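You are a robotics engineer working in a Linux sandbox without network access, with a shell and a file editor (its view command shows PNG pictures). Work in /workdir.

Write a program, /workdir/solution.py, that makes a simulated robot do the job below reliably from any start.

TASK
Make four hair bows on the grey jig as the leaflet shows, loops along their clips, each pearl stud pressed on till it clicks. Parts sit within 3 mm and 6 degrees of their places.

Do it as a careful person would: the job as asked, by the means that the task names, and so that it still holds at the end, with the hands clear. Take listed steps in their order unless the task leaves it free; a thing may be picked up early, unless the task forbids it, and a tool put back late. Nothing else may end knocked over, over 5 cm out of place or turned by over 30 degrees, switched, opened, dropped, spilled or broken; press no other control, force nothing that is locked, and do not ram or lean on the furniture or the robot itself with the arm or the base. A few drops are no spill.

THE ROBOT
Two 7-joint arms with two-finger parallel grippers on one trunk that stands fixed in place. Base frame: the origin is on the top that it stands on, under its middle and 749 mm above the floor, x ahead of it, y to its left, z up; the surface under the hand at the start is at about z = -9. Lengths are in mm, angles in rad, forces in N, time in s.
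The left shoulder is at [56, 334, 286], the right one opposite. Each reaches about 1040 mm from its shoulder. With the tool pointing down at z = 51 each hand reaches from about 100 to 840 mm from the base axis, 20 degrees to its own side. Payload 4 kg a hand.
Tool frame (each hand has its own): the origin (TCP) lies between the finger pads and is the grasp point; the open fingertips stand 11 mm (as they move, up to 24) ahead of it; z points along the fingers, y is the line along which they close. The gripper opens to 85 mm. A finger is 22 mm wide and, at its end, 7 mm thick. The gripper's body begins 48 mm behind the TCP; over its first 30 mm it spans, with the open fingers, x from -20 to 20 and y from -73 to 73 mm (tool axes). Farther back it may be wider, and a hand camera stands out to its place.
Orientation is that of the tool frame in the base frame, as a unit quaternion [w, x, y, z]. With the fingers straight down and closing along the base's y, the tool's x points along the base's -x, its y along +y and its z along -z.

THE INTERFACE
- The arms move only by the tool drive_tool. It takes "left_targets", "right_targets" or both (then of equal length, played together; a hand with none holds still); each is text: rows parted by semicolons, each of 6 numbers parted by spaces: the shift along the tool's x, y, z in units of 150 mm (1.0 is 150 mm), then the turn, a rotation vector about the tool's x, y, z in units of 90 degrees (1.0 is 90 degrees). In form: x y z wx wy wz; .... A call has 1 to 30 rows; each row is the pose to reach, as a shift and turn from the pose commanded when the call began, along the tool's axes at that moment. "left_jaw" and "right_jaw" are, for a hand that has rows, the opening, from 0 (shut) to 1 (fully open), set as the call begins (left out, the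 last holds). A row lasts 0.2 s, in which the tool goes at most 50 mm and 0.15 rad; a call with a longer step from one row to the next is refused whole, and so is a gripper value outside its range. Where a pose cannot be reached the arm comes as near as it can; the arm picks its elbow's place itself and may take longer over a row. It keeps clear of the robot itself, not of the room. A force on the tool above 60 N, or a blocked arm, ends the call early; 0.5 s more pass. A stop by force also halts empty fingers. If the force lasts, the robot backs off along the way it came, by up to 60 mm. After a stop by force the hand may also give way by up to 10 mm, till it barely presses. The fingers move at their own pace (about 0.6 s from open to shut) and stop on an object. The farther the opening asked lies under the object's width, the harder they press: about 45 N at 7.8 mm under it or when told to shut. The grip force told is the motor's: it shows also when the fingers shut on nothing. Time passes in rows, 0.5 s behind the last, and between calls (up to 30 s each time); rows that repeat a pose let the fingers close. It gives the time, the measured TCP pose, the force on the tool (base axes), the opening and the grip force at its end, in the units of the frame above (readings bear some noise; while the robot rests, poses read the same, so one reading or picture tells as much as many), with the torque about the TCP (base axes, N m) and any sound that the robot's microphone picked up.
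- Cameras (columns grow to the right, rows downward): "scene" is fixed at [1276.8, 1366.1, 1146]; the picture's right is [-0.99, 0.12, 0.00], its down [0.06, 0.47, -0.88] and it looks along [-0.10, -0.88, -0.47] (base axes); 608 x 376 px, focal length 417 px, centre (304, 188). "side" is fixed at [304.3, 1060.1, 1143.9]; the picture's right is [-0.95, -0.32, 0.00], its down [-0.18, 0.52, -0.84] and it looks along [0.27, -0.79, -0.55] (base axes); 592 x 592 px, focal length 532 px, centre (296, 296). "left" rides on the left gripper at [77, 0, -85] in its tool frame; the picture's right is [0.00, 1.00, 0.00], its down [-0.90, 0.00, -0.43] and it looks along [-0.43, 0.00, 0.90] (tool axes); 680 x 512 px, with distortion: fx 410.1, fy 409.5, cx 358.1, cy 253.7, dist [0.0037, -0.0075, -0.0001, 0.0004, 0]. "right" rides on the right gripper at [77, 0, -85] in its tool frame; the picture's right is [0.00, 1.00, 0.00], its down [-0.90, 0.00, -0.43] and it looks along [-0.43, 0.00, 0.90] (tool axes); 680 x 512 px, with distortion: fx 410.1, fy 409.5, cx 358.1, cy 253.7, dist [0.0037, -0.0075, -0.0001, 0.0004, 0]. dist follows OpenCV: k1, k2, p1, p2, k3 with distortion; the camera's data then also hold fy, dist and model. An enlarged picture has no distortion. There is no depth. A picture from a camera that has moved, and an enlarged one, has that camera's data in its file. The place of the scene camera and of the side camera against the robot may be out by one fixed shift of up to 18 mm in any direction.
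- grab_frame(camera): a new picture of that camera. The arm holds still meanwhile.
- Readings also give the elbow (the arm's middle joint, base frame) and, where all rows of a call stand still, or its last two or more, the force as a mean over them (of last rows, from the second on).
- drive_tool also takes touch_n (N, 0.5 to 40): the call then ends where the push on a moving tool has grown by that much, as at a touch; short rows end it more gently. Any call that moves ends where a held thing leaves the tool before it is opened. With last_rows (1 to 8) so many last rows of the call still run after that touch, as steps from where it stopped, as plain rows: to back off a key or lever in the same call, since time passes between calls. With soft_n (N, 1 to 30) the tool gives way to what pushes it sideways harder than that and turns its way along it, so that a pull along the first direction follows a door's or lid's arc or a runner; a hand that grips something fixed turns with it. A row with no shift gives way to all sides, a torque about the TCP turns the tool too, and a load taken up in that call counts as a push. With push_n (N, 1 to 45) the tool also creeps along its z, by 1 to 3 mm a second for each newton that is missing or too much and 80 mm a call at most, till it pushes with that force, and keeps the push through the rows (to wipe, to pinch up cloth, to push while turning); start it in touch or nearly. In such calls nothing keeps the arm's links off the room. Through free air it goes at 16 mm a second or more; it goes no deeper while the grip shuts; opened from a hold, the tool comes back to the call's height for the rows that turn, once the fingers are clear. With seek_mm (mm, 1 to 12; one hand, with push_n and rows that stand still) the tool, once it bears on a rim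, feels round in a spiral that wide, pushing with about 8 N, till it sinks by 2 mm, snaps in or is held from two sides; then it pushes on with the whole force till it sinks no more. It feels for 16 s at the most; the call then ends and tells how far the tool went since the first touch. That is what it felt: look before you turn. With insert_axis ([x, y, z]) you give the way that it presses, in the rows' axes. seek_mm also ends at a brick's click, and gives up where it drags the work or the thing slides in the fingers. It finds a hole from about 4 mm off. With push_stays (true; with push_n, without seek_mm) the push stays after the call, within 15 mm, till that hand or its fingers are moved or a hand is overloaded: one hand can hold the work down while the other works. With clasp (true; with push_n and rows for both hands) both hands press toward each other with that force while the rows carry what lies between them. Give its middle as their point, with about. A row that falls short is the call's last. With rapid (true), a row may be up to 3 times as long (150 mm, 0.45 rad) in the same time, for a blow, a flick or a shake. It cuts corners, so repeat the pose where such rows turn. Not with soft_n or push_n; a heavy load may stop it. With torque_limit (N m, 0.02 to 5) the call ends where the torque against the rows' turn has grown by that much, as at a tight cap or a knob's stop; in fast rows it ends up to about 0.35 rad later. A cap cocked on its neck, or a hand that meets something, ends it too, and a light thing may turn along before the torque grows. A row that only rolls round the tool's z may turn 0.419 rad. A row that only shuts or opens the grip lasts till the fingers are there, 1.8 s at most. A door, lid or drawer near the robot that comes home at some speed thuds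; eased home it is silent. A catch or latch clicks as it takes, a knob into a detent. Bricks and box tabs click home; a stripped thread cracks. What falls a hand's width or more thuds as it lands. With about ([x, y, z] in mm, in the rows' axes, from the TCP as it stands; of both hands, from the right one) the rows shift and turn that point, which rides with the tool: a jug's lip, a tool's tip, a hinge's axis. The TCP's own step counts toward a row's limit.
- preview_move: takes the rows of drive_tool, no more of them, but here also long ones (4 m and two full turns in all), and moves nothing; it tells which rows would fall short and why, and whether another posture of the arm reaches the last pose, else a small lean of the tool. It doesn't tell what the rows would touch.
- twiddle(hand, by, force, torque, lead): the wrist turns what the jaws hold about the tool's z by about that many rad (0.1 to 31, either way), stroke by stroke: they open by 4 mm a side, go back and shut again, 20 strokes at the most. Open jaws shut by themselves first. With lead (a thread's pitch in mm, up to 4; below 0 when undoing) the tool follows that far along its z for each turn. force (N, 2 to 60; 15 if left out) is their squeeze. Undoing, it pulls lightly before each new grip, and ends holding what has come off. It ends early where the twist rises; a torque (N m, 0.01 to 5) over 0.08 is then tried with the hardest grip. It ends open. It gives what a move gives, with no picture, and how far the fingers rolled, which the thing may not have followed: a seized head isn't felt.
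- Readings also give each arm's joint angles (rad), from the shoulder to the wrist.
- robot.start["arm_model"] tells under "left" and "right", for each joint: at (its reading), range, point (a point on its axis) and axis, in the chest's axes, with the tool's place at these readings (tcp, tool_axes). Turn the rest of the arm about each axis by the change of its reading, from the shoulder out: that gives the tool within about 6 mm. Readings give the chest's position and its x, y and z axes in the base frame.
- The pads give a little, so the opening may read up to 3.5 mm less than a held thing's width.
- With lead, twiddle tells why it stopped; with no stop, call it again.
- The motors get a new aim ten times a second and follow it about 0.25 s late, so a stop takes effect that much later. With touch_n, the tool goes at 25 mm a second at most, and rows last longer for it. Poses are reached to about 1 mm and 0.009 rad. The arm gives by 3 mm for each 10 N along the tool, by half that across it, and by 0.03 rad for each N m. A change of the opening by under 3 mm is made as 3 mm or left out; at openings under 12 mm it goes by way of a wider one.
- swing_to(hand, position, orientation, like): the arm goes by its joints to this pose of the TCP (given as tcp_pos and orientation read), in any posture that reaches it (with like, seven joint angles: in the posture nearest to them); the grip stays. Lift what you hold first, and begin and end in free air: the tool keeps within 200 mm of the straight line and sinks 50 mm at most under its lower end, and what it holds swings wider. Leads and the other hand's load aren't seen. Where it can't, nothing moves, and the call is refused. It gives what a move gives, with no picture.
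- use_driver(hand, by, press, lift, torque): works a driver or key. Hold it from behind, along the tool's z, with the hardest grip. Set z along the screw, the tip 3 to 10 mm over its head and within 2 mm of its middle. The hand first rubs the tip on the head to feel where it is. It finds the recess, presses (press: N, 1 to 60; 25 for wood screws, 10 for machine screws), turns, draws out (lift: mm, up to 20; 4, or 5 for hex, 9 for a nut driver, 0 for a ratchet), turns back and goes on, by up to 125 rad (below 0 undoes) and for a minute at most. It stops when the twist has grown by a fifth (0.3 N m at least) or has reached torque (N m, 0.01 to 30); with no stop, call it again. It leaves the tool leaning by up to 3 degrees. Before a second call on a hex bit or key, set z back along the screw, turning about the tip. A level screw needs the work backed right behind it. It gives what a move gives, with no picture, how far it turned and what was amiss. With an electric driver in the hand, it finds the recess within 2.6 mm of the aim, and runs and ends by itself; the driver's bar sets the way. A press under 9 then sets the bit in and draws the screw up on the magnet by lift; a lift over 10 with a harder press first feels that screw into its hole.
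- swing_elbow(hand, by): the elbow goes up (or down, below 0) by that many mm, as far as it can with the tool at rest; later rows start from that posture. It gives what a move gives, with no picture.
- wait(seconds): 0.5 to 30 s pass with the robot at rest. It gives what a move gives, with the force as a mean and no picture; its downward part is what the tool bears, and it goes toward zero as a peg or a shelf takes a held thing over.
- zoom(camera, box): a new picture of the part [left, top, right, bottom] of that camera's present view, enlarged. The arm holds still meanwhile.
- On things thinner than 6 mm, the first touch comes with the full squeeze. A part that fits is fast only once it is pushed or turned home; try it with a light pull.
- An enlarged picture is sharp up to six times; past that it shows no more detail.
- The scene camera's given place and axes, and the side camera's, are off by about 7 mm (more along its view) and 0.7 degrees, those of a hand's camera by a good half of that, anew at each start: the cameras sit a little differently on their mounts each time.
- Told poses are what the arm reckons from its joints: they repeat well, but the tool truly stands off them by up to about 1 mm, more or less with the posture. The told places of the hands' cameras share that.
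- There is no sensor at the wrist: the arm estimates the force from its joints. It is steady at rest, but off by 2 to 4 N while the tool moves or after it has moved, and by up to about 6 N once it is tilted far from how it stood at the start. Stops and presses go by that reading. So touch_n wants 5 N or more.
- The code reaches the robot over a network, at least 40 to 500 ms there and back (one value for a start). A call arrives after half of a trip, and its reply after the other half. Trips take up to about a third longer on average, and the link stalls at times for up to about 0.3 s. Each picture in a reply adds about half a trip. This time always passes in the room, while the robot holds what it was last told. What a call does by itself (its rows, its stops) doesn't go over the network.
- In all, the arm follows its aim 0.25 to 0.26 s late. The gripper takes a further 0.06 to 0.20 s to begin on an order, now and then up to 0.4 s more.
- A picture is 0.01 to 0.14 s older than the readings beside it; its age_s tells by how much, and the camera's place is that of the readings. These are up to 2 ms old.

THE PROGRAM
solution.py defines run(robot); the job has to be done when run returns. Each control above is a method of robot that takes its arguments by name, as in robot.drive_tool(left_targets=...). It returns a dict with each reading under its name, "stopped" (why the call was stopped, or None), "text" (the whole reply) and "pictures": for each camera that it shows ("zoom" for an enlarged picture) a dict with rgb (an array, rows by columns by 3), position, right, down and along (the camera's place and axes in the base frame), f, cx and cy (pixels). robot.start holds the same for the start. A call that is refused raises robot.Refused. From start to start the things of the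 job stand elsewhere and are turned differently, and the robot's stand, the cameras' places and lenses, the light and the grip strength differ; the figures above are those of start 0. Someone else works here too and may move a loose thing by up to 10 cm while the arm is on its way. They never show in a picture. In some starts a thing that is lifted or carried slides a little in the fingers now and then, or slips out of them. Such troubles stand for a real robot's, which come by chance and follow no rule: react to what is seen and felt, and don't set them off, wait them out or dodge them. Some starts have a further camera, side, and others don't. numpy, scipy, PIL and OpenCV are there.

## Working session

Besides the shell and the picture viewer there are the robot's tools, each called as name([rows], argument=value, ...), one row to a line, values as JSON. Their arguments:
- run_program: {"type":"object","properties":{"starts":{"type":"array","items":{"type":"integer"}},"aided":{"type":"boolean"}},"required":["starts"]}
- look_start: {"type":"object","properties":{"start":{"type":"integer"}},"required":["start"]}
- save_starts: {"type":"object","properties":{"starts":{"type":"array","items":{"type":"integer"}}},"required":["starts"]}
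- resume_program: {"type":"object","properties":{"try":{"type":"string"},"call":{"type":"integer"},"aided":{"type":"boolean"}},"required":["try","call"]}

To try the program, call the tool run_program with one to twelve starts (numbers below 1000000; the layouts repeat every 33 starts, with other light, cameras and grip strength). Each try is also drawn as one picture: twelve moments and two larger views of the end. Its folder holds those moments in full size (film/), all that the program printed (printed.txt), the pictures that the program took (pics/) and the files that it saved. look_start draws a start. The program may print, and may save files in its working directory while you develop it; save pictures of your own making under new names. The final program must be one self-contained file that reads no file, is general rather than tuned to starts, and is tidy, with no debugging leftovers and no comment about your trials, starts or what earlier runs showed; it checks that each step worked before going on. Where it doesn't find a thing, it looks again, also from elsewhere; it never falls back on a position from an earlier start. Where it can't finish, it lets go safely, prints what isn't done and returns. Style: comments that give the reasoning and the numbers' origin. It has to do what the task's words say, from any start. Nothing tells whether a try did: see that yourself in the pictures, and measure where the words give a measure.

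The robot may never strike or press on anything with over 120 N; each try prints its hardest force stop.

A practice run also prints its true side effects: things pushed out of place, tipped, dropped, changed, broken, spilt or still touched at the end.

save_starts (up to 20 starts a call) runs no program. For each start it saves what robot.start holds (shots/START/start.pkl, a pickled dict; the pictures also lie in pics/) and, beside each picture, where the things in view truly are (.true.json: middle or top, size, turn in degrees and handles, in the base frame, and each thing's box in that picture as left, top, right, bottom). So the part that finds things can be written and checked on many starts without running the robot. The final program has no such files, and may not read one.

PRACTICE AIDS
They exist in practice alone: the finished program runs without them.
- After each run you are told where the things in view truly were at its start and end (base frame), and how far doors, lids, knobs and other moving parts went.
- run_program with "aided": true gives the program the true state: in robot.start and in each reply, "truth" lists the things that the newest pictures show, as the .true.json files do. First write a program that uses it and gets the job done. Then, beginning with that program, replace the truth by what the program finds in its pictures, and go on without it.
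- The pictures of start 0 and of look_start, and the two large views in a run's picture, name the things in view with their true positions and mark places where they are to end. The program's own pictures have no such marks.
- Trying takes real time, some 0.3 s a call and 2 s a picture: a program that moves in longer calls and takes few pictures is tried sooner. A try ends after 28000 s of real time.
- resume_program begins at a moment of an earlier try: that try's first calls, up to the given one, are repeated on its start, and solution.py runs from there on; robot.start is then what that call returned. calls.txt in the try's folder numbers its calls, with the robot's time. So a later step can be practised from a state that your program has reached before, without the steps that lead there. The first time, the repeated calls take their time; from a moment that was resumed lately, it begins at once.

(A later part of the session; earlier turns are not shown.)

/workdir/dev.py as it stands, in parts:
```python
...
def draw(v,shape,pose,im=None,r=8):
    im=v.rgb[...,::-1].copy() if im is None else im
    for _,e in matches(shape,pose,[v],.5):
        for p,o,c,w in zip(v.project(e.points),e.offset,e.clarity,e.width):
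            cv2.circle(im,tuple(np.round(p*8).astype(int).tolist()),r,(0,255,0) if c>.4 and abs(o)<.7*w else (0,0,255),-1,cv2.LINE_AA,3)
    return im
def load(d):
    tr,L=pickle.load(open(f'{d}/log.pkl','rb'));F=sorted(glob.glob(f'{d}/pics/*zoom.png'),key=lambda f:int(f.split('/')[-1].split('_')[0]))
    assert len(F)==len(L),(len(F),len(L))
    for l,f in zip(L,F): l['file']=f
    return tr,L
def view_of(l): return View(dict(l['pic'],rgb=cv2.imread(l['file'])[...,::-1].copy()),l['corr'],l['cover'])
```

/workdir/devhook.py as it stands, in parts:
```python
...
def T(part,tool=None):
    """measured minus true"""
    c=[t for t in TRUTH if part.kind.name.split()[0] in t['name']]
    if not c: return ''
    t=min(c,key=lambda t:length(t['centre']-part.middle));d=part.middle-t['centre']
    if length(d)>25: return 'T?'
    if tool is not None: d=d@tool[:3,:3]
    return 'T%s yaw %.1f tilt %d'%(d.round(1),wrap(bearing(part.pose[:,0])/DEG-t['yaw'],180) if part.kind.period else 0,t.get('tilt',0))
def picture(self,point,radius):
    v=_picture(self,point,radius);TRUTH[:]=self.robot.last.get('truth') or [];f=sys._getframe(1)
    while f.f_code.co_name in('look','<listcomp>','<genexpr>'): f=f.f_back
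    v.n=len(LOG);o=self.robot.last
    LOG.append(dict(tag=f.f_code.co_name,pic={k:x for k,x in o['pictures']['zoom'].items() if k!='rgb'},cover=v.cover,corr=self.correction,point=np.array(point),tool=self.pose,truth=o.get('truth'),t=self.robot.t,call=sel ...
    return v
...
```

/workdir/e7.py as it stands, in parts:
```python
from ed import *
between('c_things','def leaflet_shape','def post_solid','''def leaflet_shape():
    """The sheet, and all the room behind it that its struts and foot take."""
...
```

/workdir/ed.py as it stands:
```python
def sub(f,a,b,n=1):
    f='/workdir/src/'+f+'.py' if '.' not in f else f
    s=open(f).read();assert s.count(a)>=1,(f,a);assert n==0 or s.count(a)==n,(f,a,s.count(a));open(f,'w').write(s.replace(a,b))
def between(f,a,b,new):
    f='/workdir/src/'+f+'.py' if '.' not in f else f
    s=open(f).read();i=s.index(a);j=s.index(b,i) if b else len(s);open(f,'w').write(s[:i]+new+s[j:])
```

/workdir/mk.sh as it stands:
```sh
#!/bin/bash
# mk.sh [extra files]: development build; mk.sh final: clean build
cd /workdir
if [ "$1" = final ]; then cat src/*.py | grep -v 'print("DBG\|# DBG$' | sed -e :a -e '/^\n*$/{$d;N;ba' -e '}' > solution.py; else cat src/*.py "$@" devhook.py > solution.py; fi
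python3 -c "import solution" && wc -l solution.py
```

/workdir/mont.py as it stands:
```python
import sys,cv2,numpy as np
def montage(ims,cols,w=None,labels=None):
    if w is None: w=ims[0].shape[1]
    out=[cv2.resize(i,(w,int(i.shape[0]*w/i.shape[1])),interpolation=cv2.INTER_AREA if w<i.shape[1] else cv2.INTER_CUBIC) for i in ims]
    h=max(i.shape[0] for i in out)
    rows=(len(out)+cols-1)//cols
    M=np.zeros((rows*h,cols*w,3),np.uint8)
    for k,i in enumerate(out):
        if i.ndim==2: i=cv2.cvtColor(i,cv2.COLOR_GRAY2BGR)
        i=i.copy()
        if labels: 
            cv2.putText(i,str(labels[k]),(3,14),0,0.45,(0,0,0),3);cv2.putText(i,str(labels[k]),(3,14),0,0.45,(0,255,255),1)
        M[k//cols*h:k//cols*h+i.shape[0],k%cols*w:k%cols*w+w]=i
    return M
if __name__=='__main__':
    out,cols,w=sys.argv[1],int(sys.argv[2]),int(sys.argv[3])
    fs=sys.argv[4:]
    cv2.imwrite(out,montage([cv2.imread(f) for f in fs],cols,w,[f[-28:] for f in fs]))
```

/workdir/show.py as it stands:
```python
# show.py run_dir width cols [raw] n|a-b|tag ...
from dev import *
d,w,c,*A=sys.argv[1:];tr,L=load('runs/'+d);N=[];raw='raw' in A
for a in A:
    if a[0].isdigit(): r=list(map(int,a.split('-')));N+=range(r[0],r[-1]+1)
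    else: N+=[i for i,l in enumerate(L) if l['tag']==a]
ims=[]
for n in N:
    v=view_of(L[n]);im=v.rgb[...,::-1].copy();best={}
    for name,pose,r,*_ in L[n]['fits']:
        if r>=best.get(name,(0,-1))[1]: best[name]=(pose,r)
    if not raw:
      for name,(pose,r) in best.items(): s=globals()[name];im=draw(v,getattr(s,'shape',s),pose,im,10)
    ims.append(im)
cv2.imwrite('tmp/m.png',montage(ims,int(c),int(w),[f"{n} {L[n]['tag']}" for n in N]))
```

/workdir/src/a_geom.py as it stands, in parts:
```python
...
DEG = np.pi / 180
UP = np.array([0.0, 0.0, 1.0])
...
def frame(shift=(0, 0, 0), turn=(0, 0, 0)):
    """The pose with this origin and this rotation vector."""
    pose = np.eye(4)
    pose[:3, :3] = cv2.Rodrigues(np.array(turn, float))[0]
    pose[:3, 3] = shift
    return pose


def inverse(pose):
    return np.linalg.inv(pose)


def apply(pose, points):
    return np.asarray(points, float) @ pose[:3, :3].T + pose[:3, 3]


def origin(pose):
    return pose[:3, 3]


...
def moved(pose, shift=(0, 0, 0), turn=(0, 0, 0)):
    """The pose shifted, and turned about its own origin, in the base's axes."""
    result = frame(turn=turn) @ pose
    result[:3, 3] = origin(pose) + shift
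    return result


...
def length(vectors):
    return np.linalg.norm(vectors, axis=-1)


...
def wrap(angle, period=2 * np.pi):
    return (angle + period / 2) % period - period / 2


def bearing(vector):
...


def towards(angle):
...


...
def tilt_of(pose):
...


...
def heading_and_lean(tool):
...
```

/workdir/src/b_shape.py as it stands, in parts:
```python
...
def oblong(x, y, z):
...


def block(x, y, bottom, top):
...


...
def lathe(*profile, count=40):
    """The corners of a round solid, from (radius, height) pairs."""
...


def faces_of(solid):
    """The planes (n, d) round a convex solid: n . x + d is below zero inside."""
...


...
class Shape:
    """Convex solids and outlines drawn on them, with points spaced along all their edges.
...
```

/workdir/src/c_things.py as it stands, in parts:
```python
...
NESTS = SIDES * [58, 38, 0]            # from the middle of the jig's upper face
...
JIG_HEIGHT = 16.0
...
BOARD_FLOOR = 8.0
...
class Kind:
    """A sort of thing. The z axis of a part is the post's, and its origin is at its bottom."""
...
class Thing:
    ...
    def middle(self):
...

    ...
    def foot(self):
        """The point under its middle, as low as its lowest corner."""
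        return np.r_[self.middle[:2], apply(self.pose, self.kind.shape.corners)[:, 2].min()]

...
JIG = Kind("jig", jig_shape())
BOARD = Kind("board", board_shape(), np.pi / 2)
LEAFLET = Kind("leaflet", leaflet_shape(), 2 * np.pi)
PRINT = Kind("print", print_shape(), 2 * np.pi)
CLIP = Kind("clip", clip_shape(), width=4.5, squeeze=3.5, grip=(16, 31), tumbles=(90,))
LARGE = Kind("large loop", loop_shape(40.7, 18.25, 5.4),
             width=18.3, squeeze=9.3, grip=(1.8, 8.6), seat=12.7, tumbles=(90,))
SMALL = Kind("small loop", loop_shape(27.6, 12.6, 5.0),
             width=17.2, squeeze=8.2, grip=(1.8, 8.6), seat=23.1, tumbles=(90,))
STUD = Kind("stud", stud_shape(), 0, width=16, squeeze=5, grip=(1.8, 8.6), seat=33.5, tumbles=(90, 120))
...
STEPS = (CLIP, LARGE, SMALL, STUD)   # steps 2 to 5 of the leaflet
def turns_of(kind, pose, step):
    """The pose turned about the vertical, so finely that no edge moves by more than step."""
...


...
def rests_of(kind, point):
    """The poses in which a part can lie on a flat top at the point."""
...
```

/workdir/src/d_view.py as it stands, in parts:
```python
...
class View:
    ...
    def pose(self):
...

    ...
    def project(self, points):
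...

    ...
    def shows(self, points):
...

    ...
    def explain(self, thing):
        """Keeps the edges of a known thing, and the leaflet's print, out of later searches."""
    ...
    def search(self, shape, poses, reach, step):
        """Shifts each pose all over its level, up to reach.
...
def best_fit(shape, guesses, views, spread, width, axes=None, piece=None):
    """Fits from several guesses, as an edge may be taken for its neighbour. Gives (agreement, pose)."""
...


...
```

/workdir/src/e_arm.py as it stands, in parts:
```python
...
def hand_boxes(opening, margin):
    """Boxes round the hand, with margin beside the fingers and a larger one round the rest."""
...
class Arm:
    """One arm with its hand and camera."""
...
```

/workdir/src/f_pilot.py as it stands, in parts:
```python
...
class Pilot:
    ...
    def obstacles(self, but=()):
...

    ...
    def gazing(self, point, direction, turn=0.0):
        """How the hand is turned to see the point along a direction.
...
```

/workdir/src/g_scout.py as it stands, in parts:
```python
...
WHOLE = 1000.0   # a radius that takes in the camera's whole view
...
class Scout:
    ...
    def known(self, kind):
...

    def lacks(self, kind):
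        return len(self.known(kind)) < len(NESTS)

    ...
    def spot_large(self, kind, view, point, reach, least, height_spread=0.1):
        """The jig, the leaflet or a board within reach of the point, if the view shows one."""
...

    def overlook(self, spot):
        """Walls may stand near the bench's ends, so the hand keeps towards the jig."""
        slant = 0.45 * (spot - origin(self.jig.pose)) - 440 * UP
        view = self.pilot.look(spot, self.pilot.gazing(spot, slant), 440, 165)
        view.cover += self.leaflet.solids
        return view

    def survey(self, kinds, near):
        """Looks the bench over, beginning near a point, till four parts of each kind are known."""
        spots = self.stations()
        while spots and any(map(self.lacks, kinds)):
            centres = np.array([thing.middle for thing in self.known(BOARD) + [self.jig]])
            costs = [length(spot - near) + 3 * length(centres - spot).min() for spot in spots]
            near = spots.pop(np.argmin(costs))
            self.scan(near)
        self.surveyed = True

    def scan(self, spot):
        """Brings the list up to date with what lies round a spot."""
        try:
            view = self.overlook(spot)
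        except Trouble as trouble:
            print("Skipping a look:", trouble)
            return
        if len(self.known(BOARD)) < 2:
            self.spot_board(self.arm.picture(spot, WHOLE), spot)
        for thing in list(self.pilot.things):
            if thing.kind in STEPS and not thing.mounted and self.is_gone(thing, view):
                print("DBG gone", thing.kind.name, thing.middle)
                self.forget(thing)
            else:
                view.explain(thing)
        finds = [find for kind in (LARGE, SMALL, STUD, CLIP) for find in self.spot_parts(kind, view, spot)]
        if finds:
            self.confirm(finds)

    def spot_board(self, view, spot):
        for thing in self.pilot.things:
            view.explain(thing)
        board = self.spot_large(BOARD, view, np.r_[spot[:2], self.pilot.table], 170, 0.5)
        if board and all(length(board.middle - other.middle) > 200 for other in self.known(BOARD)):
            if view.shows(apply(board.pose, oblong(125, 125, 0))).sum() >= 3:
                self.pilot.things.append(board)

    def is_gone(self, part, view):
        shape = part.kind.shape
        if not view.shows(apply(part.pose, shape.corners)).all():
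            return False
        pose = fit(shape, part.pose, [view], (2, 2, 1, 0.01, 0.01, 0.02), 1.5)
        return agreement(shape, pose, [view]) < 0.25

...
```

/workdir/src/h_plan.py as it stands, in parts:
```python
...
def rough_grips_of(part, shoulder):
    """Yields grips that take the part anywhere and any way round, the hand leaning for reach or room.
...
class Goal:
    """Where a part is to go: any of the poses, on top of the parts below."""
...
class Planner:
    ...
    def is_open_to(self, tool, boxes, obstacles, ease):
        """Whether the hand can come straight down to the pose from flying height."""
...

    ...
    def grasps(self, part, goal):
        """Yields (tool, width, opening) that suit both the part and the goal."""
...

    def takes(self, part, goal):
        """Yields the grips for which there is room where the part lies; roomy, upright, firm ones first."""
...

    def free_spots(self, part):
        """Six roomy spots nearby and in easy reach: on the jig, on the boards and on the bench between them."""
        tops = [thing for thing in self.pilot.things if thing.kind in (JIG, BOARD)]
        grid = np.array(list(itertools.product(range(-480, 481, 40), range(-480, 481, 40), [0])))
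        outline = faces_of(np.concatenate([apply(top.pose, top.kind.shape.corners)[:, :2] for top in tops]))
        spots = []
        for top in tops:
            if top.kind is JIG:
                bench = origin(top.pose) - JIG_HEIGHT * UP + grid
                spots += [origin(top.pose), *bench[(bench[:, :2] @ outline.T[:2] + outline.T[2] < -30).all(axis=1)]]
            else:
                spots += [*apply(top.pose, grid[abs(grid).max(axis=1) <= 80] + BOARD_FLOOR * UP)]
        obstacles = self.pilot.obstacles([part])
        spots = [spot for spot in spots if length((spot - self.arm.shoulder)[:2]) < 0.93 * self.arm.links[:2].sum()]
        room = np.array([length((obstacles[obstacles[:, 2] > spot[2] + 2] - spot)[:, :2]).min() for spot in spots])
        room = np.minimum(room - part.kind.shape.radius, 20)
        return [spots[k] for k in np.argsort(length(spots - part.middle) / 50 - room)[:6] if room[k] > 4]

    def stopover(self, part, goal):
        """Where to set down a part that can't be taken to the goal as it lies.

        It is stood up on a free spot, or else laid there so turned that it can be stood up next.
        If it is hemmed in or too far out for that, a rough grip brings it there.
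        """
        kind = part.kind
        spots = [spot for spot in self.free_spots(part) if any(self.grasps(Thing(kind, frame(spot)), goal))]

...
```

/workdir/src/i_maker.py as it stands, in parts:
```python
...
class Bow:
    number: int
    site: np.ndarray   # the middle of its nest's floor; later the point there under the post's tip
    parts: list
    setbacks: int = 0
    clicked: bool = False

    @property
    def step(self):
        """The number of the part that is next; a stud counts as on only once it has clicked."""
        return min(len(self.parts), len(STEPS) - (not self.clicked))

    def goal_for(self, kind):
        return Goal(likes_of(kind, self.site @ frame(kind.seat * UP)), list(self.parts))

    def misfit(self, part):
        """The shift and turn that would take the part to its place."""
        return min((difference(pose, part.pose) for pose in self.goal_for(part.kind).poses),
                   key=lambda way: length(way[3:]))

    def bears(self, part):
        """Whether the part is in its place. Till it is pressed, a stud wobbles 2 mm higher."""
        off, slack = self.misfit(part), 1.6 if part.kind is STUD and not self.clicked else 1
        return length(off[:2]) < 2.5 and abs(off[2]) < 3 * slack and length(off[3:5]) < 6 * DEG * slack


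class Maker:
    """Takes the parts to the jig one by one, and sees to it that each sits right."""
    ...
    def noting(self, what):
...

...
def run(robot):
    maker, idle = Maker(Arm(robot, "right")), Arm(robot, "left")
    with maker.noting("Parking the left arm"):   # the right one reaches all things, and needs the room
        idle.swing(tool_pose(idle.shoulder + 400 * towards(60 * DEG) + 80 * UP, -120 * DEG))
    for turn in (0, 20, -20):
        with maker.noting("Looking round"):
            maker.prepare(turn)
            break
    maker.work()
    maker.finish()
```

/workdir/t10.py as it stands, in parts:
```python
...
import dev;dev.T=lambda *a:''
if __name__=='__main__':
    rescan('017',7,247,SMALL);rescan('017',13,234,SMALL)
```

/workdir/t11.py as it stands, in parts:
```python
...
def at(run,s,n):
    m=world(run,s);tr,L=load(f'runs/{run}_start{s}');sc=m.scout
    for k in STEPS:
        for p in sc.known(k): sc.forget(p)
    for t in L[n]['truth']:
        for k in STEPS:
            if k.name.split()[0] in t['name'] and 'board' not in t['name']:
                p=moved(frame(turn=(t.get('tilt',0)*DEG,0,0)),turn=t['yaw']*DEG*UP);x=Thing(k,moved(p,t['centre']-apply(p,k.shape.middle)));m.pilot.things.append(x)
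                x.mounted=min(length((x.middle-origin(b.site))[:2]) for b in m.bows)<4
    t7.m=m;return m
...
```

View /workdir/tmp/m.png

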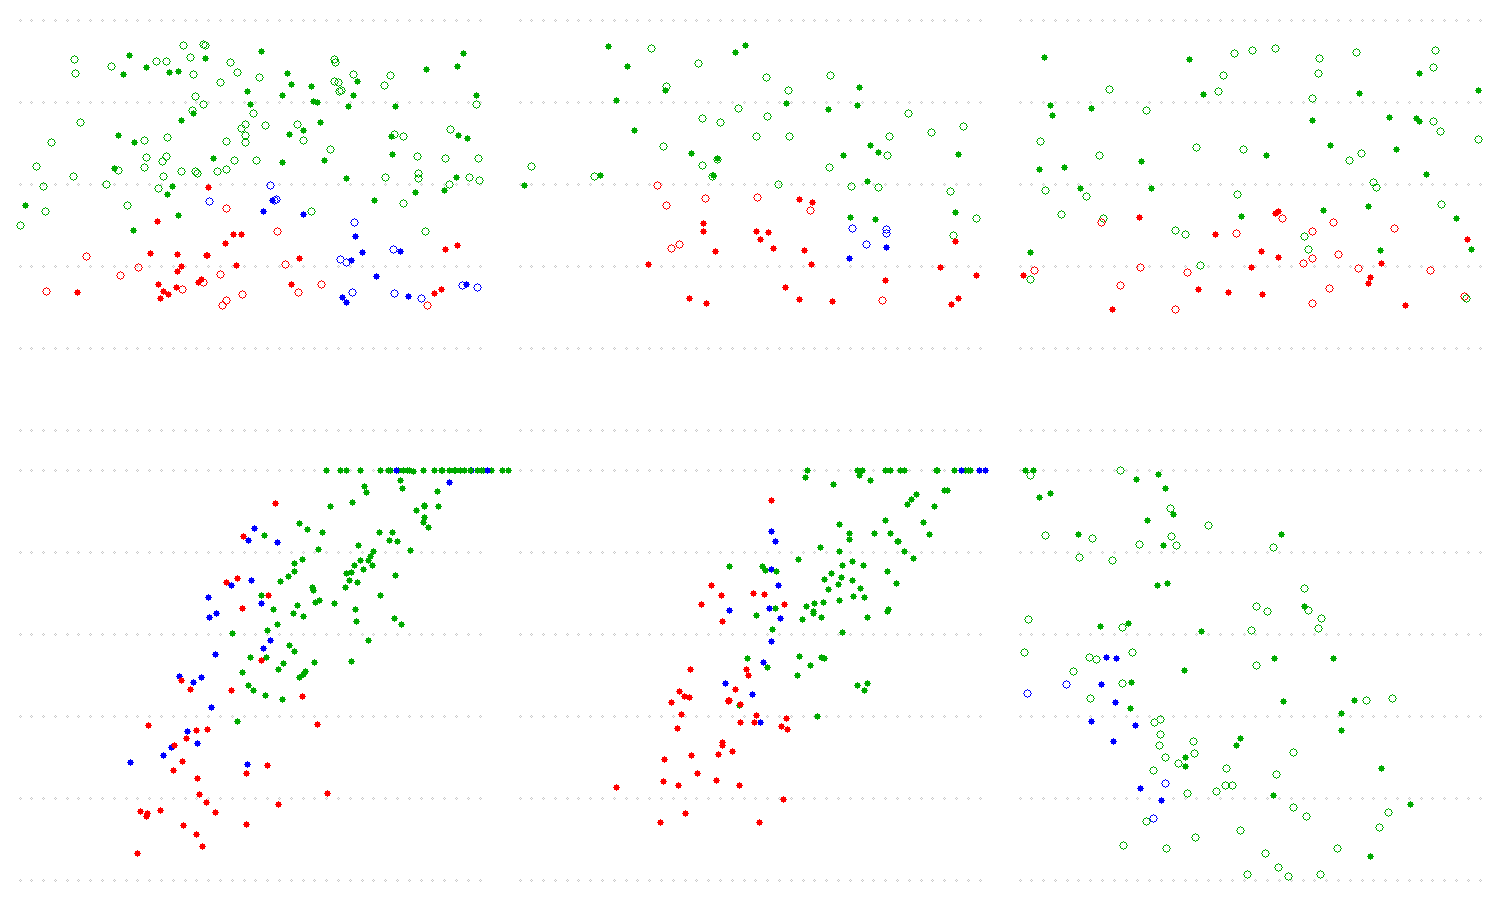

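```bash
cd /workdir && python3 show.py 020_start40 400 4 12 16 22 30 36 47 51; for d in runs/016* runs/020*; do echo $d $(grep " spot board" $d/log.txt | awk '{print $5}' | head -12); done; cat dev.py
```

```text
runs/016_start1 0.0 0.0 0.0 0.0 0.72 0.0 0.0 0.0 0.0 0.0 0.0 0.0
runs/016_start16 0.0 0.0 0.0 0.69 0.0 0.0 0.0 0.0 0.0 0.68
runs/016_start18 0.0 0.0 0.0 0.57 0.0 0.0 0.0 0.0 0.0 0.0 0.59
runs/016_start3 0.0 0.0 0.0 0.61 0.52 0.0 0.0 0.0 0.0 0.0 0.0 0.0
runs/016_start5 0.0 0.0 0.0 0.62 0.0 0.0 0.0 0.63 0.0 0.0 0.0 0.0
runs/016_start9 0.0 0.0 0.0 0.57 0.0 0.0 0.0 0.0 0.6
runs/020_start0 0.0 0.0 0.0 0.65 0.0 0.0 0.0 0.0 0.0 0.69
runs/020_start15 0.0 0.0 0.0 0.53 0.0 0.0 0.0 0.0 0.0 0.56
runs/020_start17 0.0 0.0 0.0 0.71 0.63 0.0 0.0 0.0 0.0 0.0 0.63
runs/020_start19 0.78 0.0 0.0 0.0 0.0 0.0 0.71
runs/020_start40 0.0 0.0 0.0 0.0 0.51 0.0 0.0 0.0 0.0 0.0 0.0 0.0
runs/020_start47 0.0 0.0 0.0 0.56 0.0 0.0 0.0 0.61
import glob,pickle,sys,time
for _f in sorted(glob.glob('/workdir/src/*.py')): exec(compile(open(_f).read(),_f,'exec'))
from mont import montage
np.set_printoptions(precision=2,suppress=True,linewidth=170)
def draw(v,shape,pose,im=None,r=8):
    im=v.rgb[...,::-1].copy() if im is None else im
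    for _,e in matches(shape,pose,[v],.5):
        for p,o,c,w in zip(v.project(e.points),e.offset,e.clarity,e.width):
            cv2.circle(im,tuple(np.round(p*8).astype(int).tolist()),r,(0,255,0) if c>.4 and abs(o)<.7*w else (0,0,255),-1,cv2.LINE_AA,3)
    return im
def load(d):
    tr,L=pickle.load(open(f'{d}/log.pkl','rb'));F=sorted(glob.glob(f'{d}/pics/*zoom.png'),key=lambda f:int(f.split('/')[-1].split('_')[0]))
    assert len(F)==len(L),(len(F),len(L))
    for l,f in zip(L,F): l['file']=f
    return tr,L
def view_of(l): return View(dict(l['pic'],rgb=cv2.imread(l['file'])[...,::-1].copy()),l['corr'],l['cover'])
```

View /workdir/tmp/m.png

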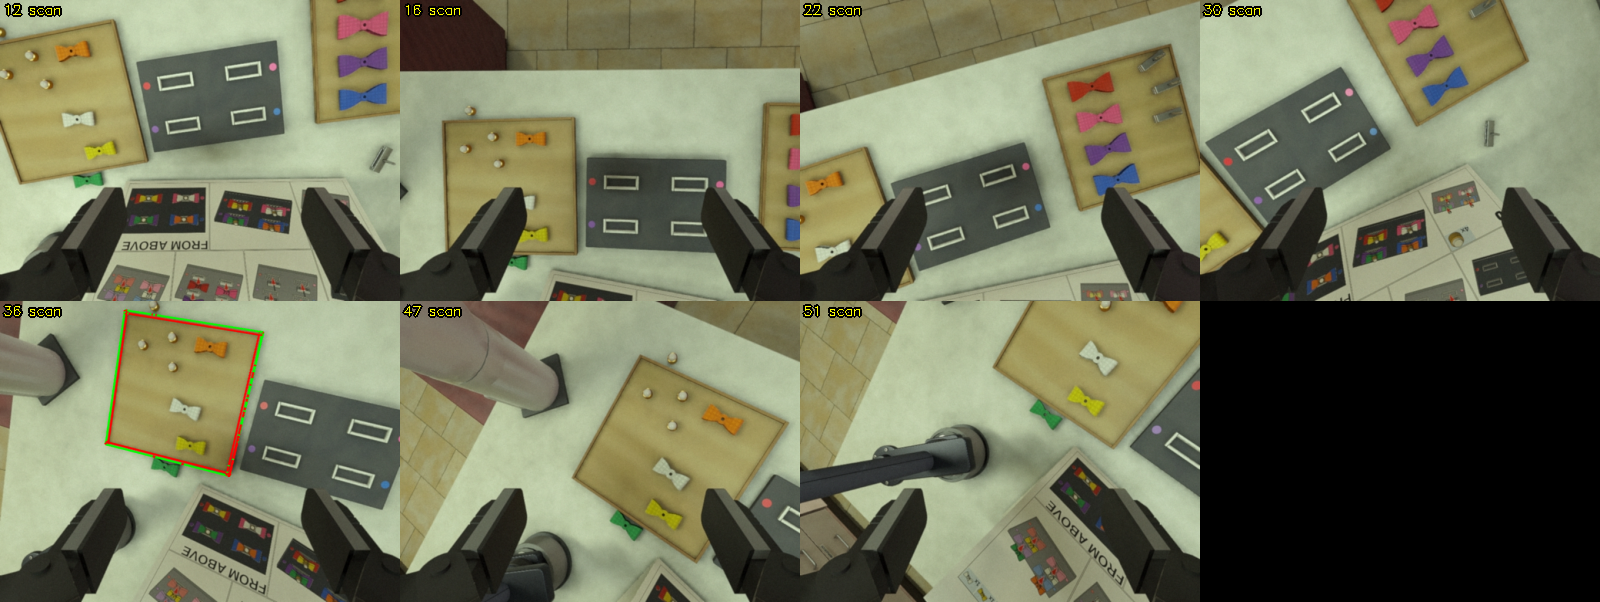

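```bash
cd /workdir && cat > t15.py <<'E'
from dev import *
def bs(a,b):
    rims=[block(a,2.5,0,12)+(0,s*(b-2.5),0) for s in (1,-1)]+[block(2.5,b,0,12)+(s*(a-2.5),0,0) for s in (1,-1)]
    return Shape([block(a-2,b-2,1,8),*rims],spacing=2.5,vague=.9)
S={(a,b):bs(a,b) for a in (119,122,125,128) for b in (119,122,125,128)}
ims=[]
for d in sys.argv[1:]:
    tr,L=load('runs/'+d);z=max([f for l in L[2:11] for f in l['fits'] if f[0]=='JIG'][::-1][:1],key=lambda f:f[2])[1][2,3]-16
    for n,l in enumerate(L[:60]):
        if l['tag']!='scan': continue
        v=view_of(l);p=np.r_[l['point'][:2],z]
        s,g=next(v.search(BOARD.shape,turns_of(BOARD,frame(p),6.5),330,5))
        if s<.4: print(d,n,round(s,2));continue
        r=[]
        for k,sh in S.items():
            r.append((*best_fit(sh,[g],[v],(20,20,.1,.001,.001,.1),5),k))
        b=max(r,key=lambda x:x[0]);std=[x for x in r if x[2]==(125,125)][0]
        print(d,n,round(s,2),(origin(g)-p)[:2],round(std[0],2),round(b[0],2),b[2],origin(b[1]),v.shows(apply(b[1],oblong(125,125,0))).sum())
        ims.append(draw(v,BOARD.shape,std[1],r=4))
cv2.imwrite('tmp/m.png',montage(ims[:4],2,760,['']*4))
E
python3 t15.py 020_start40 016_start1 020_start15
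```

```text
020_start40 12 0.56 [-165.  205.] 0.56 0.63 (125, 122) [271.51 144.36  -8.08] 3
020_start40 16 0.55 [-245.   25.] 0.39 0.58 (128, 125) [271.17 147.29  -8.1 ] 3
020_start40 22 0.56 [  50. -205.] 0.56 0.56 (125, 125) [ 687.47 -245.53   -8.15] 3
020_start40 30 0.45 [-150.  135.] 0.33 0.36 (125, 128) [406.24 -85.92  -8.08] 3
020_start40 36 0.61 [-50.  45.] 0.51 0.51 (125, 125) [270.11 145.75  -8.08] 4
020_start40 47 0.56 [  70. -115.] 0.57 0.57 (125, 125) [269.9  145.87  -8.1 ] 4
020_start40 51 0.3
016_start1 12 0.46 [-30. -30.] 0.41 0.41 (125, 125) [413.09 -70.52  -5.47] 4
016_start1 14 0.6 [-235.   25.] 0.84 0.84 (125, 125) [255.37 177.14  -5.52] 3
016_start1 24 0.46 [  55. -220.] 0.54 0.71 (125, 122) [ 688.66 -211.51   -5.51] 3
016_start1 32 0.48 [-170.  110.] 0.48 0.48 (125, 125) [413.41 -70.42  -5.5 ] 3
016_start1 39 0.59 [-40.  75.] 0.54 0.59 (125, 122) [257.47 175.28  -5.5 ] 3
016_start1 49 0.57 [100. -65.] 0.58 0.68 (125, 128) [257.   175.54  -5.55] 3
016_start1 51 0.66 [ -95. -115.] 0.8 0.8 (125, 125) [254.9  177.02  -5.54] 3
016_start1 53 0.4
020_start15 12 0.64 [-210.  140.] 0.55 0.55 (125, 122) [287.54 169.9   -5.85] 3
020_start15 18 0.47 [-285. -210.] 0.22 0.28 (122, 119) [ 165.56 -374.83   -5.87] 3
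020_start15 20 0.45 [-290. -225.] 0.11 0.12 (119, 125) [  16.85 -249.09   -5.86] 3
020_start15 30 0.6 [-70.   0.] 0.5 0.5 (125, 125) [285.85 170.87  -5.86] 4
020_start15 36 0.41 [120.  55.] 0.51 0.53 (119, 125) [281.77 166.66  -5.86] 2
020_start15 44 0.55 [  75. -135.] 0.59 0.59 (125, 125) [285.75 171.29  -5.88] 4
020_start15 50 0.48 [-115. -190.] 0.5 0.5 (128, 128) [285.78 175.03  -5.86] 3
020_start15 52 0.44 [-260.  -55.] 0.48 0.53 (125, 122) [287.63 170.27  -5.84] 3
020_start15 56 0.5 [  20. -255.] 0.44 0.45 (125, 122) [ 710.01 -171.57   -5.85] 3
```

View /workdir/tmp/m.png

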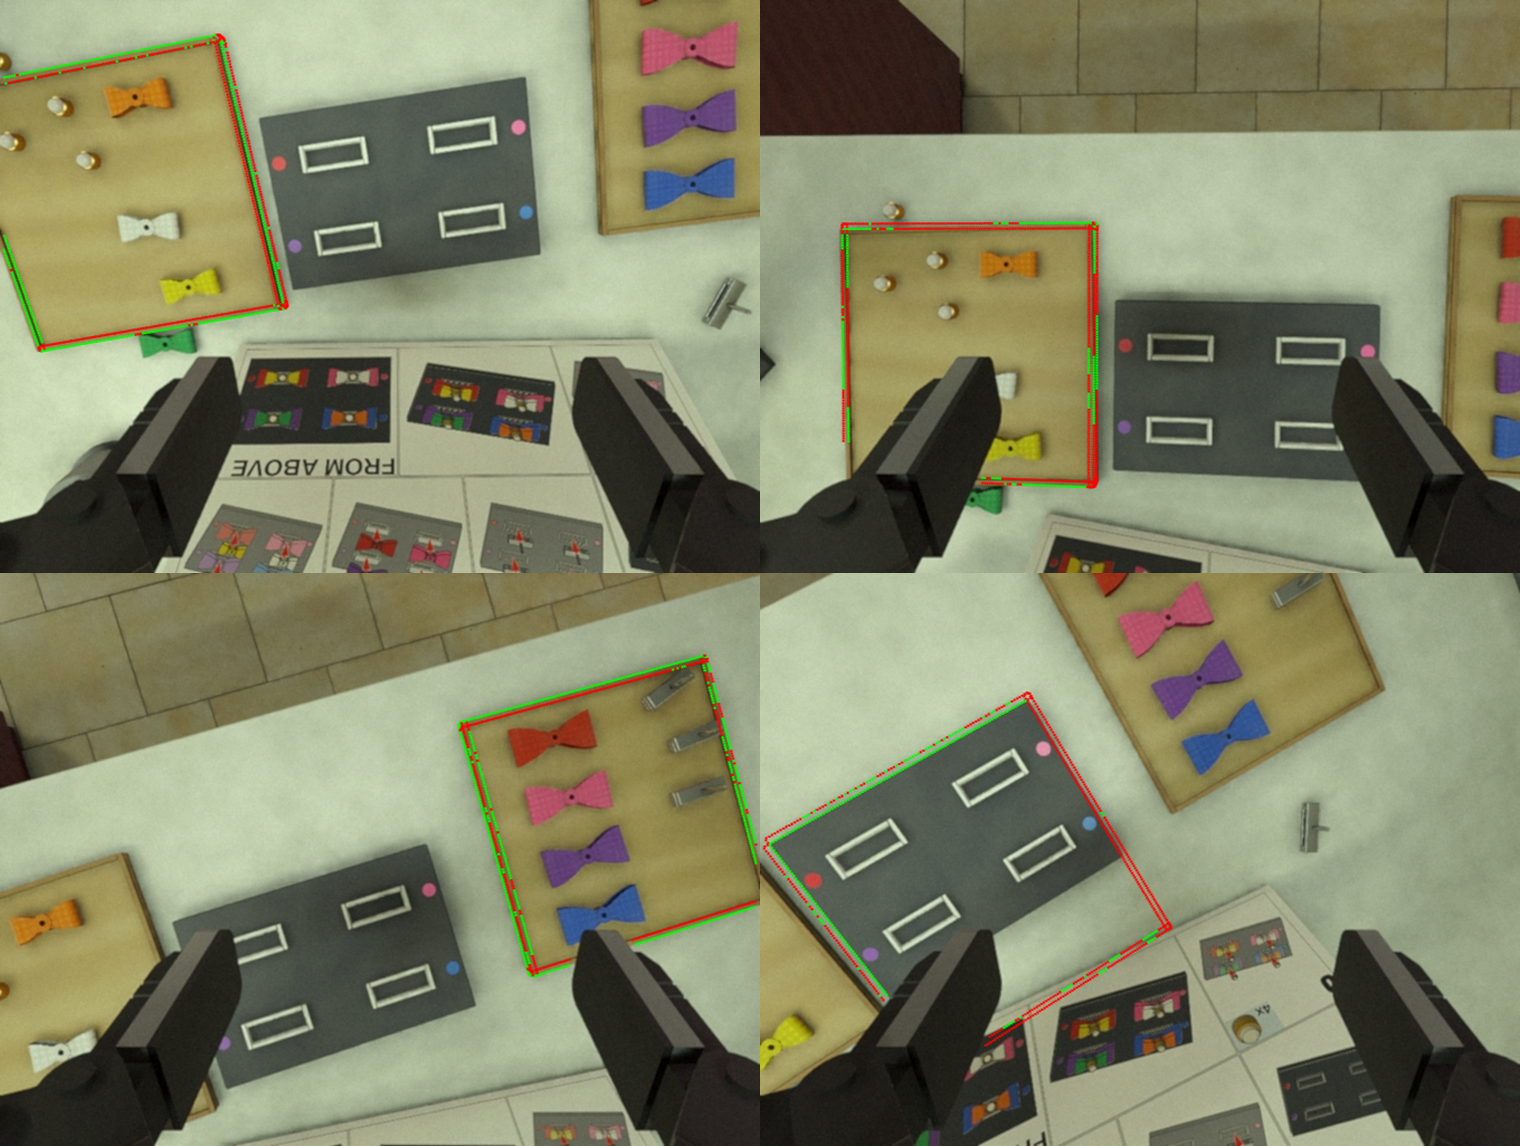

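```bash
cd /workdir && cat > e9.py <<'E'
from ed import *
between('g_scout','    def spot_board(self, view, spot):','    def is_gone(','''    def spot_board(self, spot):
        """A board that shows in a wide view round the spot is then measured from over its own middle."""
        point = np.r_[spot[:2], self.pilot.table]
        for radius, reach, least in ((WHOLE, 300, 0.3), (190, 30, 0.45)):
            view = self.overlook(point, radius)
            for thing in self.pilot.things:
                view.explain(thing)
            board = self.spot_large(BOARD, view, point, reach, least)
            if not board or any(length(board.middle - top.middle) < 195 for top in self.tops()):
                return
            point = origin(board.pose)
        self.pilot.things.append(board)

''')
sub('g_scout','''        try:
            view = self.overlook(spot)
        except Trouble as trouble:
            print("Skipping a look:", trouble)
            return
        if len(self.known(BOARD)) < 2:
            self.spot_board(self.arm.picture(spot, WHOLE), spot)
''','''        try:
            if len(self.known(BOARD)) < 2:
                self.spot_board(spot)
            view = self.overlook(spot, 165)
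        except Trouble as trouble:
            print("Skipping a look:", trouble)
            return
''')
sub('g_scout','def overlook(self, spot):','def overlook(self, spot, radius):')
sub('g_scout','self.pilot.gazing(spot, slant), 440, 165)','self.pilot.gazing(spot, slant), 440, radius)')
sub('g_scout','for thing in self.known(BOARD) + [self.jig]])','for thing in self.tops()])')
sub('g_scout','''    def lacks(self, kind):''','''    def tops(self):
        return [self.jig, *self.known(BOARD)]

    def lacks(self, kind):''')
sub('c_things','''CLIP = Kind("clip"''','''COLUMN = Kind("column", Shape([lathe((54, 0), (54, 380), count=16)], spacing=5.0))   # an arm's upright base
CLIP = Kind("clip"''')
sub('i_maker','''    with maker.noting("Parking the left arm"):''','''    maker.pilot.things.append(Thing(COLUMN, frame(idle.shoulder * (1, 1, 0))))
    with maker.noting("Parking the left arm"):''')
E
python3 e9.py && cat > t13.py <<'E'
from dev import *
import types
def put(m,t):
    for k in STEPS:
        if k.name.split()[0] in t['name']:
            p=moved(frame(turn=(t.get('tilt',0)*DEG,0,0)),turn=t['yaw']*DEG*UP);x=Thing(k,moved(p,t['centre']-apply(p,k.shape.middle)));m.pilot.things.append(x)
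            x.mounted=min(length((x.middle-origin(b.site))[:2]) for b in m.bows)<4
def world(run,s):
    tr,L=load(f'runs/{run}_start{s}')
    arm=Arm(types.SimpleNamespace(start=pickle.load(open(f'shots/{s%33}/start.pkl','rb'))),'right');m=Maker(arm);P=m.pilot
    F=sorted([f for l in L[2:] for f in l['fits']],key=lambda f:-f[2])
    for f in F:
        k={'JIG':JIG,'BOARD':BOARD,'PRINT':LEAFLET}.get(f[0])
        if k and f[2]>.5 and not any(t.kind is k and length(origin(t.pose)-origin(f[1]))<200 for t in P.things): P.things.append(Thing(k,f[1]))
    jig=m.scout.jig=m.scout.known(JIG)[0];P.table=jig.pose[2,3]-16;P.things.append(Thing(COLUMN,frame((56,334,0))))
    m.bows=[Bow(i,frame(origin(jig.pose),bearing(jig.pose[:,0])*UP)@frame(n),[]) for i,n in enumerate(NESTS)]
    for t in tr: put(m,t)
    return m
def plan(m,p,b=0):
    t0=time.time();goal=m.bows[b].goal_for(p.kind);g=next(m.planner.grasps(p,goal),None);s=''
    if not g:
        try: goal=m.planner.stopover(p,goal)
        except Trouble as e: print(p.kind.name,p.middle.round(),e,round(time.time()-t0,1));return
        s=('stop',origin(goal.poses[0]).round(),goal.drop,goal.rough);g=next(m.planner.grasps(p,goal),None)
    h,l=heading_and_lean(g[0]);print(p.kind.name,p.middle.round(),round(length((p.middle-m.arm.shoulder)[:2])),round(wrap(h-bearing(p.pose[:,0]))/DEG),round(length(l)/DEG),np.round(g[1:],1),origin(inverse(g[0])@p.pose).round(1),*s,round(time.time()-t0,1))
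if __name__=='__main__':
    m=world('020',40);print([(t.kind.name,origin(t.pose)) for t in m.pilot.things if t.kind not in STEPS])
    p=min(m.scout.known(SMALL),key=lambda p:p.middle[0]);plan(m,p)
    print([any(m.planner.takes(p,Goal([p.pose],rough=r))) for r in (0,1)])
    for B in m.scout.known(BOARD): print(apply(inverse(B.pose),p.middle),bearing((inverse(B.pose)@p.pose)[:,0])/DEG)
    for d in (130,115,100,85):
        for k,r in ((STUD,0),(STUD,1),(SMALL,0)):
            plan(m,Thing(k,rests_of(k,np.array((56,334,m.pilot.table))+d*towards(-40*DEG))[r]))
E
python3 t13.py
```

```text
[('leaflet', array([ 340.04, -185.59,   -8.17])), ('jig', array([436.82, -60.66,   7.91])), ('board', array([ 687.22, -245.1 ,   -8.2 ])), ('board', array([270.13, 145.75,  -8.08])), ('column', array([ 56., 334.,   0.]))]
small loop [173.  43.  -3.] 390 90 0 [55.1 61.1] [ 0.   0.  21.8] stop [186. 116.  -0.] 0.0 True 3.1
[False, True]
[-178.18  561.86    4.71] 87.85526007816897
[-141.38   -1.65    5.09] 85.05771191749776
stud [156. 250.   0.] 588 -165 0 [16. 25.] [ 0.   0.  26.1] 0.2
stud [156. 242.  -0.] 580 90 42 [16 22] [ 0.6  0.  26.5] stop [213. 201.   9.] 9 False 1.4
small loop [156. 250.  -3.] 588 -180 0 [17.2 26.2] [ 0.  0. 26.] 0.0
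stud [144. 260.   0.] 596 135 0 [16. 25.] [-3.5 -0.  26.1] 0.4
stud [144. 252.  -0.] 588 -90 12 [16 22] [15.4  0.  23.5] stop [213. 209.   8.] 0.0 False 1.9
small loop [144. 260.  -3.] 596 -180 12 [17.2 26.2] [ 1.8  0.  28.1] 0.1
stud [133. 270.   0.] 604 150 12 [16. 25.] [ 1.8  0.  28.1] 1.9
stud [133. 262.  -0.] 596 -180 9 [17.5 23.5] [-8.  -7.5 21.9] stop [213. 209.   8.] 0.0 True 5.4
small loop [133. 270.  -3.] 604 -180 12 [17.2 23.2] [ 1.8  0.  28.1] 0.1
stud [121. 279.   0.] 613 135 18 [16. 25.] [ 2.7 -0.  28.9] 3.6
stud [121. 271.  -0.] 604 150 12 [19.1 22.1] [-13.4  -5.3  24.6] stop [213. 209.   8.] 0.0 True 40.1
small loop [121. 279.  -3.] 613 -180 9 [25.9 28.9] [-28.9   0.8  28.7] stop [213. 201.  -0.] 0.0 True 11.0
```

```bash
cd /workdir && cat > t16.py <<'E'
from t13 import *
rng=np.random.default_rng(int(sys.argv[1]));T0=time.time();n=0;stops=0
W=[world(r,s) for r,s in eval(sys.argv[2])]
while time.time()-T0<480:
    m=W[rng.integers(len(W))];parts=[t for t in m.pilot.things if t.kind in STEPS];p=parts[rng.integers(len(parts))];old=p.pose
    xy=p.foot+rng.uniform(0,100)*towards(rng.uniform(0,7));xy[2]=m.pilot.table
    if any(abs(apply(inverse(b.pose),xy)[:2]).max()<125 for b in m.scout.known(BOARD)): xy[2]+=8
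    if (abs(apply(inverse(m.scout.jig.pose),xy)[:2])<(120,80)).all() or length(xy-(56,334,0))<85 or length(xy)<110: continue
    p.pose=moved(p.pose,turn=rng.uniform(-3,3)*UP);p.pose=moved(p.pose,xy-p.foot)
    o=m.pilot.obstacles([p]);o=o[(o[:,2]>xy[2]+1)&(length(o-xy)<90)]
    pts=apply(p.pose,p.kind.shape.surface)
    from scipy.spatial import cKDTree
    lf=apply(inverse(m.scout.known(LEAFLET)[0].pose),xy)
    if (len(o) and cKDTree(o[:,:2]).query(pts[:,:2])[0].min()<2.6) or (abs(lf[0])<210 and lf[1]>0): p.pose=old;continue
    n+=1;goal=m.bows[rng.integers(4)].goal_for(p.kind);t0=time.time()
    if not any(m.planner.grasps(p,goal)):
        stops+=1
        try: m.planner.stopover(p,goal)
        except Trouble: print(W.index(m),p.kind.name,p.middle.round(),'tilt',round(tilt_of(p.pose)/DEG),'reach',round(length((p.middle-m.arm.shoulder)[:2])),'leaf',lf[:2].round(),'yaw',round(bearing(p.pose[:,0])/DEG),round(time.time()-t0),flush=True)
    p.pose=old
print(n,stops)
E
(python3 t16.py 1 "[('020',0),('020',15),('020',17)]" > tmp/a.txt & python3 t16.py 2 "[('020',19),('020',40),('020',47)]" > tmp/b.txt; wait); cat tmp/a.txt tmp/b.txt
```

```text
2 large loop [772. -60.  -2.] tilt 0 reach 761 leaf [-324. -332.] yaw -55 0
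2 large loop [781. -72.  -2.] tilt 0 reach 766 leaf [-338. -328.] yaw -83 0
2 large loop [749. -39.  -2.] tilt 0 reach 748 leaf [-293. -337.] yaw 131 0
1938 36
1 large loop [ 708. -284.    5.] tilt 0 reach 650 leaf [-298. -237.] yaw -91 2
1 large loop [ 718. -269.    5.] tilt 0 reach 661 leaf [-293. -254.] yaw -176 3
1 large loop [ 807. -127.   -3.] tilt 0 reach 774 leaf [-231. -409.] yaw 133 0
0 large loop [ 620. -134.    7.] tilt 0 reach 593 leaf [-215. -219.] yaw 62 1
1 small loop [152. -36.  -3.] tilt 0 reach 309 leaf [232.  61.] yaw 35 5
1 large loop [ 788. -123.   -3.] tilt 0 reach 757 leaf [-217. -397.] yaw 124 1
1 large loop [762. -88.  -3.] tilt 0 reach 743 leaf [-173. -397.] yaw -57 0
0 large loop [ 565. -158.    7.] tilt 0 reach 533 leaf [-195. -163.] yaw 134 1
1 large loop [ 688. -237.    5.] tilt 0 reach 635 leaf [-249. -248.] yaw 125 1
1821 42
```

```bash
cd /workdir && cat > t17.py <<'E'
from t13 import *
for s,c,y in ((17,(749,-39),131),(40,(762,-88),-57),(40,(807,-127),133)):
    m=world('020',s);p=Thing(LARGE,frame((*c,m.pilot.table),y*DEG*UP));m.pilot.things.append(p);t0=time.time()
    print(np.round(m.planner.free_spots(p)).tolist(),[any(m.planner.takes(p,Goal([p.pose],rough=r))) for r in (0,1)],time.time()-t0)
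    G=list(rough_grips_of(p,m.arm.shoulder));print(sorted({round(length(heading_and_lean(g[0])[1])/DEG) for g in G}),[apply(inverse(B.pose),p.middle).round() for B in m.scout.known(BOARD)])
    print([(round(wrap(heading_and_lean(g[0])[0]-y*DEG)/DEG),round(length(heading_and_lean(g[0])[1])/DEG),round(g[1])) for g in G if m.planner.is_open_to(g[0],hand_boxes(g[1]+3,0),np.empty((0,3)),.22)][::3])
E
python3 t17.py
```

```text
[] [False, True] 0.48281288146972656
[0, 3, 6, 9, 12, 15, 18, 21, 24, 27] [array([ 190., -530.,    5.]), array([176.,  45.,   5.])]
[(0, 9, 19), (30, 9, 45), (60, 12, 89), (-180, 9, 19), (-150, 9, 45), (0, 6, 37), (30, 9, 39), (90, 9, 81), (150, 6, 39), (-180, 9, 37), (-90, 12, 81), (30, 12, 39), (60, 15, 51), (60, 18, 51), (60, 27, 65), (-150, 12, 39), (0, 6, 37), (60, 6, 38), (90, 12, 81), (-180, 6, 37), (-90, 12, 81), (30, 12, 38), (60, 12, 38), (60, 18, 40), (60, 21, 40), (60, 27, 42), (90, 12, 81), (-90, 12, 81)]
[] [False, True] 0.46531248092651367
[0, 3, 6, 9, 12, 15, 18, 21, 24, 27] [array([162.,  63.,   5.]), array([ 174., -516.,    5.])]
[(0, 9, 19), (30, 9, 45), (-180, 12, 19), (-90, 9, 81), (-90, 15, 81), (-180, 9, 37), (-120, 9, 51), (-120, 15, 51), (-120, 21, 52), (-90, 12, 81), (0, 6, 37), (30, 6, 39), (60, 9, 51), (-180, 6, 37), (-150, 6, 39), (-120, 6, 51), (-90, 9, 81), (-60, 9, 49), (30, 12, 38), (-120, 12, 38), (-120, 15, 39), (-120, 21, 39), (-90, 9, 81), (-90, 15, 81), (60, 6, 38), (150, 6, 38), (-180, 6, 37), (-120, 9, 38), (-90, 12, 81), (-30, 6, 38)]
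[] [False, True] 0.43793630599975586
[0, 3, 6, 9, 12, 15, 18, 21, 24, 27] [array([168.,   4.,   5.]), array([ 177., -575.,    5.])]
[(0, 15, 20), (60, 18, 89), (180, 15, 20), (60, 15, 51), (60, 18, 58), (60, 21, 65), (60, 24, 69), (60, 27, 72), (60, 9, 38), (60, 18, 40), (60, 21, 42), (60, 24, 44), (60, 27, 45)]
```

```bash
cd /workdir && python3 - <<'E'
from ed import *
between('h_plan','    def free_spots(self, part):','    def stopover(','''    def free_spots(self, part):
        """Six roomy spots nearby and in easy reach: on the jig, the boards or the bench between."""
        tops = [thing for thing in self.pilot.things if thing.kind in (JIG, BOARD)]
        grid = 30.0 * np.array(list(itertools.product(range(-16, 17), range(-16, 17), [0])))
        outline = faces_of(np.concatenate([top.corners[:, :2] for top in tops]))
        spots = []
        for top in tops:
            if top.kind is JIG:
                bench = origin(top.pose) - JIG_HEIGHT * UP + grid
                inside = (bench[:, :2] @ outline.T[:2] + outline.T[2] < -10).all(axis=1)
                spots += [origin(top.pose), *bench[inside]]
            else:
                spots += [*apply(top.pose, grid[abs(grid).max(axis=1) <= 90] + BOARD_FLOOR * UP)]
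        obstacles, reach = self.pilot.obstacles([part]), 0.93 * self.arm.links[:2].sum()
        spots = [spot for spot in spots if length((spot - self.arm.shoulder)[:2]) < reach]
        room = [length((obstacles[obstacles[:, 2] > spot[2] + 2] - spot)[:, :2]).min() for spot in spots]
        room = np.minimum(np.array(room) - part.kind.shape.radius, 20)
        return [spots[k] for k in np.argsort(length(spots - part.middle) / 50 - room)[:6] if room[k] > 4]

''')
sub('c_things','''    @property
    def foot(self):''','''    @property
    def corners(self):
        return apply(self.pose, self.kind.shape.corners)

    @property
    def foot(self):''')
sub('c_things','np.r_[self.middle[:2], apply(self.pose, self.kind.shape.corners)[:, 2].min()]','np.r_[self.middle[:2], self.corners[:, 2].min()]')
E
grep -n "shape.corners" src/*.py | cut -c1-170; python3 t17.py | grep -v "^\[(\|^\[0" | cut -c1-200
```

```text
src/c_things.py:100:        return apply(self.pose, self.kind.shape.corners)
src/c_things.py:143:    return [frame(point)] + [moved(pose, point - UP * apply(pose, kind.shape.corners)[:, 2].min())
src/d_view.py:128:            pixels = self.project(apply(thing.pose, shape.corners)).clip(-9999, 9999)
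src/f_pilot.py:25:            load = apply(self.load.pose, self.load.kind.shape.corners)
src/f_pilot.py:32:            points.append(apply(self.load.pose, self.load.kind.shape.corners))
src/g_scout.py:200:        if not view.shows(apply(part.pose, shape.corners)).all():
src/h_plan.py:14:    ground = (kind.shape.corners @ up).min() + 1.8
src/i_maker.py:24:        self.descend(pilot.lifted(tool, apply(part.pose, shape.corners)[:, 2].max() + 6 - pilot.table))
src/i_maker.py:309:        on_top = tool_pose((STUD.shape.corners[:, 2].max() + fingertip(0)) * UP, 0)
[[584.0, 25.0, -8.0], [228.0, 267.0, 0.0], [464.0, 115.0, -8.0], [494.0, 85.0, -8.0]] [False, True] 0.8178536891937256
[[617.0, -31.0, -8.0], [587.0, -1.0, -8.0], [557.0, 29.0, -8.0], [527.0, 59.0, -8.0], [497.0, 89.0, -8.0], [617.0, -61.0, -8.0]] [False, True] 0.7152972221374512
[[617.0, -31.0, -8.0], [587.0, -1.0, -8.0], [557.0, 29.0, -8.0], [527.0, 59.0, -8.0], [497.0, 89.0, -8.0], [684.0, -330.0, -0.0]] [False, True] 0.7150652408599854
```

```bash
cd /workdir && python3 - <<'E'
from ed import *
sub('d_view','self.project(apply(thing.pose, shape.corners))','self.project(thing.corners)')
sub('f_pilot','''            load = apply(self.load.pose, self.load.kind.shape.corners)
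            boxes = np.r_[boxes, [[load.min(axis=0) - (margin, margin, 0), load.max(axis=0) + (margin, margin, 0)]]]
''','''            corners, beside = self.load.corners, (margin, margin, 0)
            boxes = np.r_[boxes, [[corners.min(axis=0) - beside, corners.max(axis=0) + beside]]]
''')
sub('f_pilot','points.append(apply(self.load.pose, self.load.kind.shape.corners))','points.append(self.load.corners)')
sub('g_scout','view.shows(apply(part.pose, shape.corners))','view.shows(part.corners)')
sub('i_maker','apply(part.pose, shape.corners)[:, 2].max()','part.corners[:, 2].max()')
E
./mk.sh
```

```text
1938 solution.py
```

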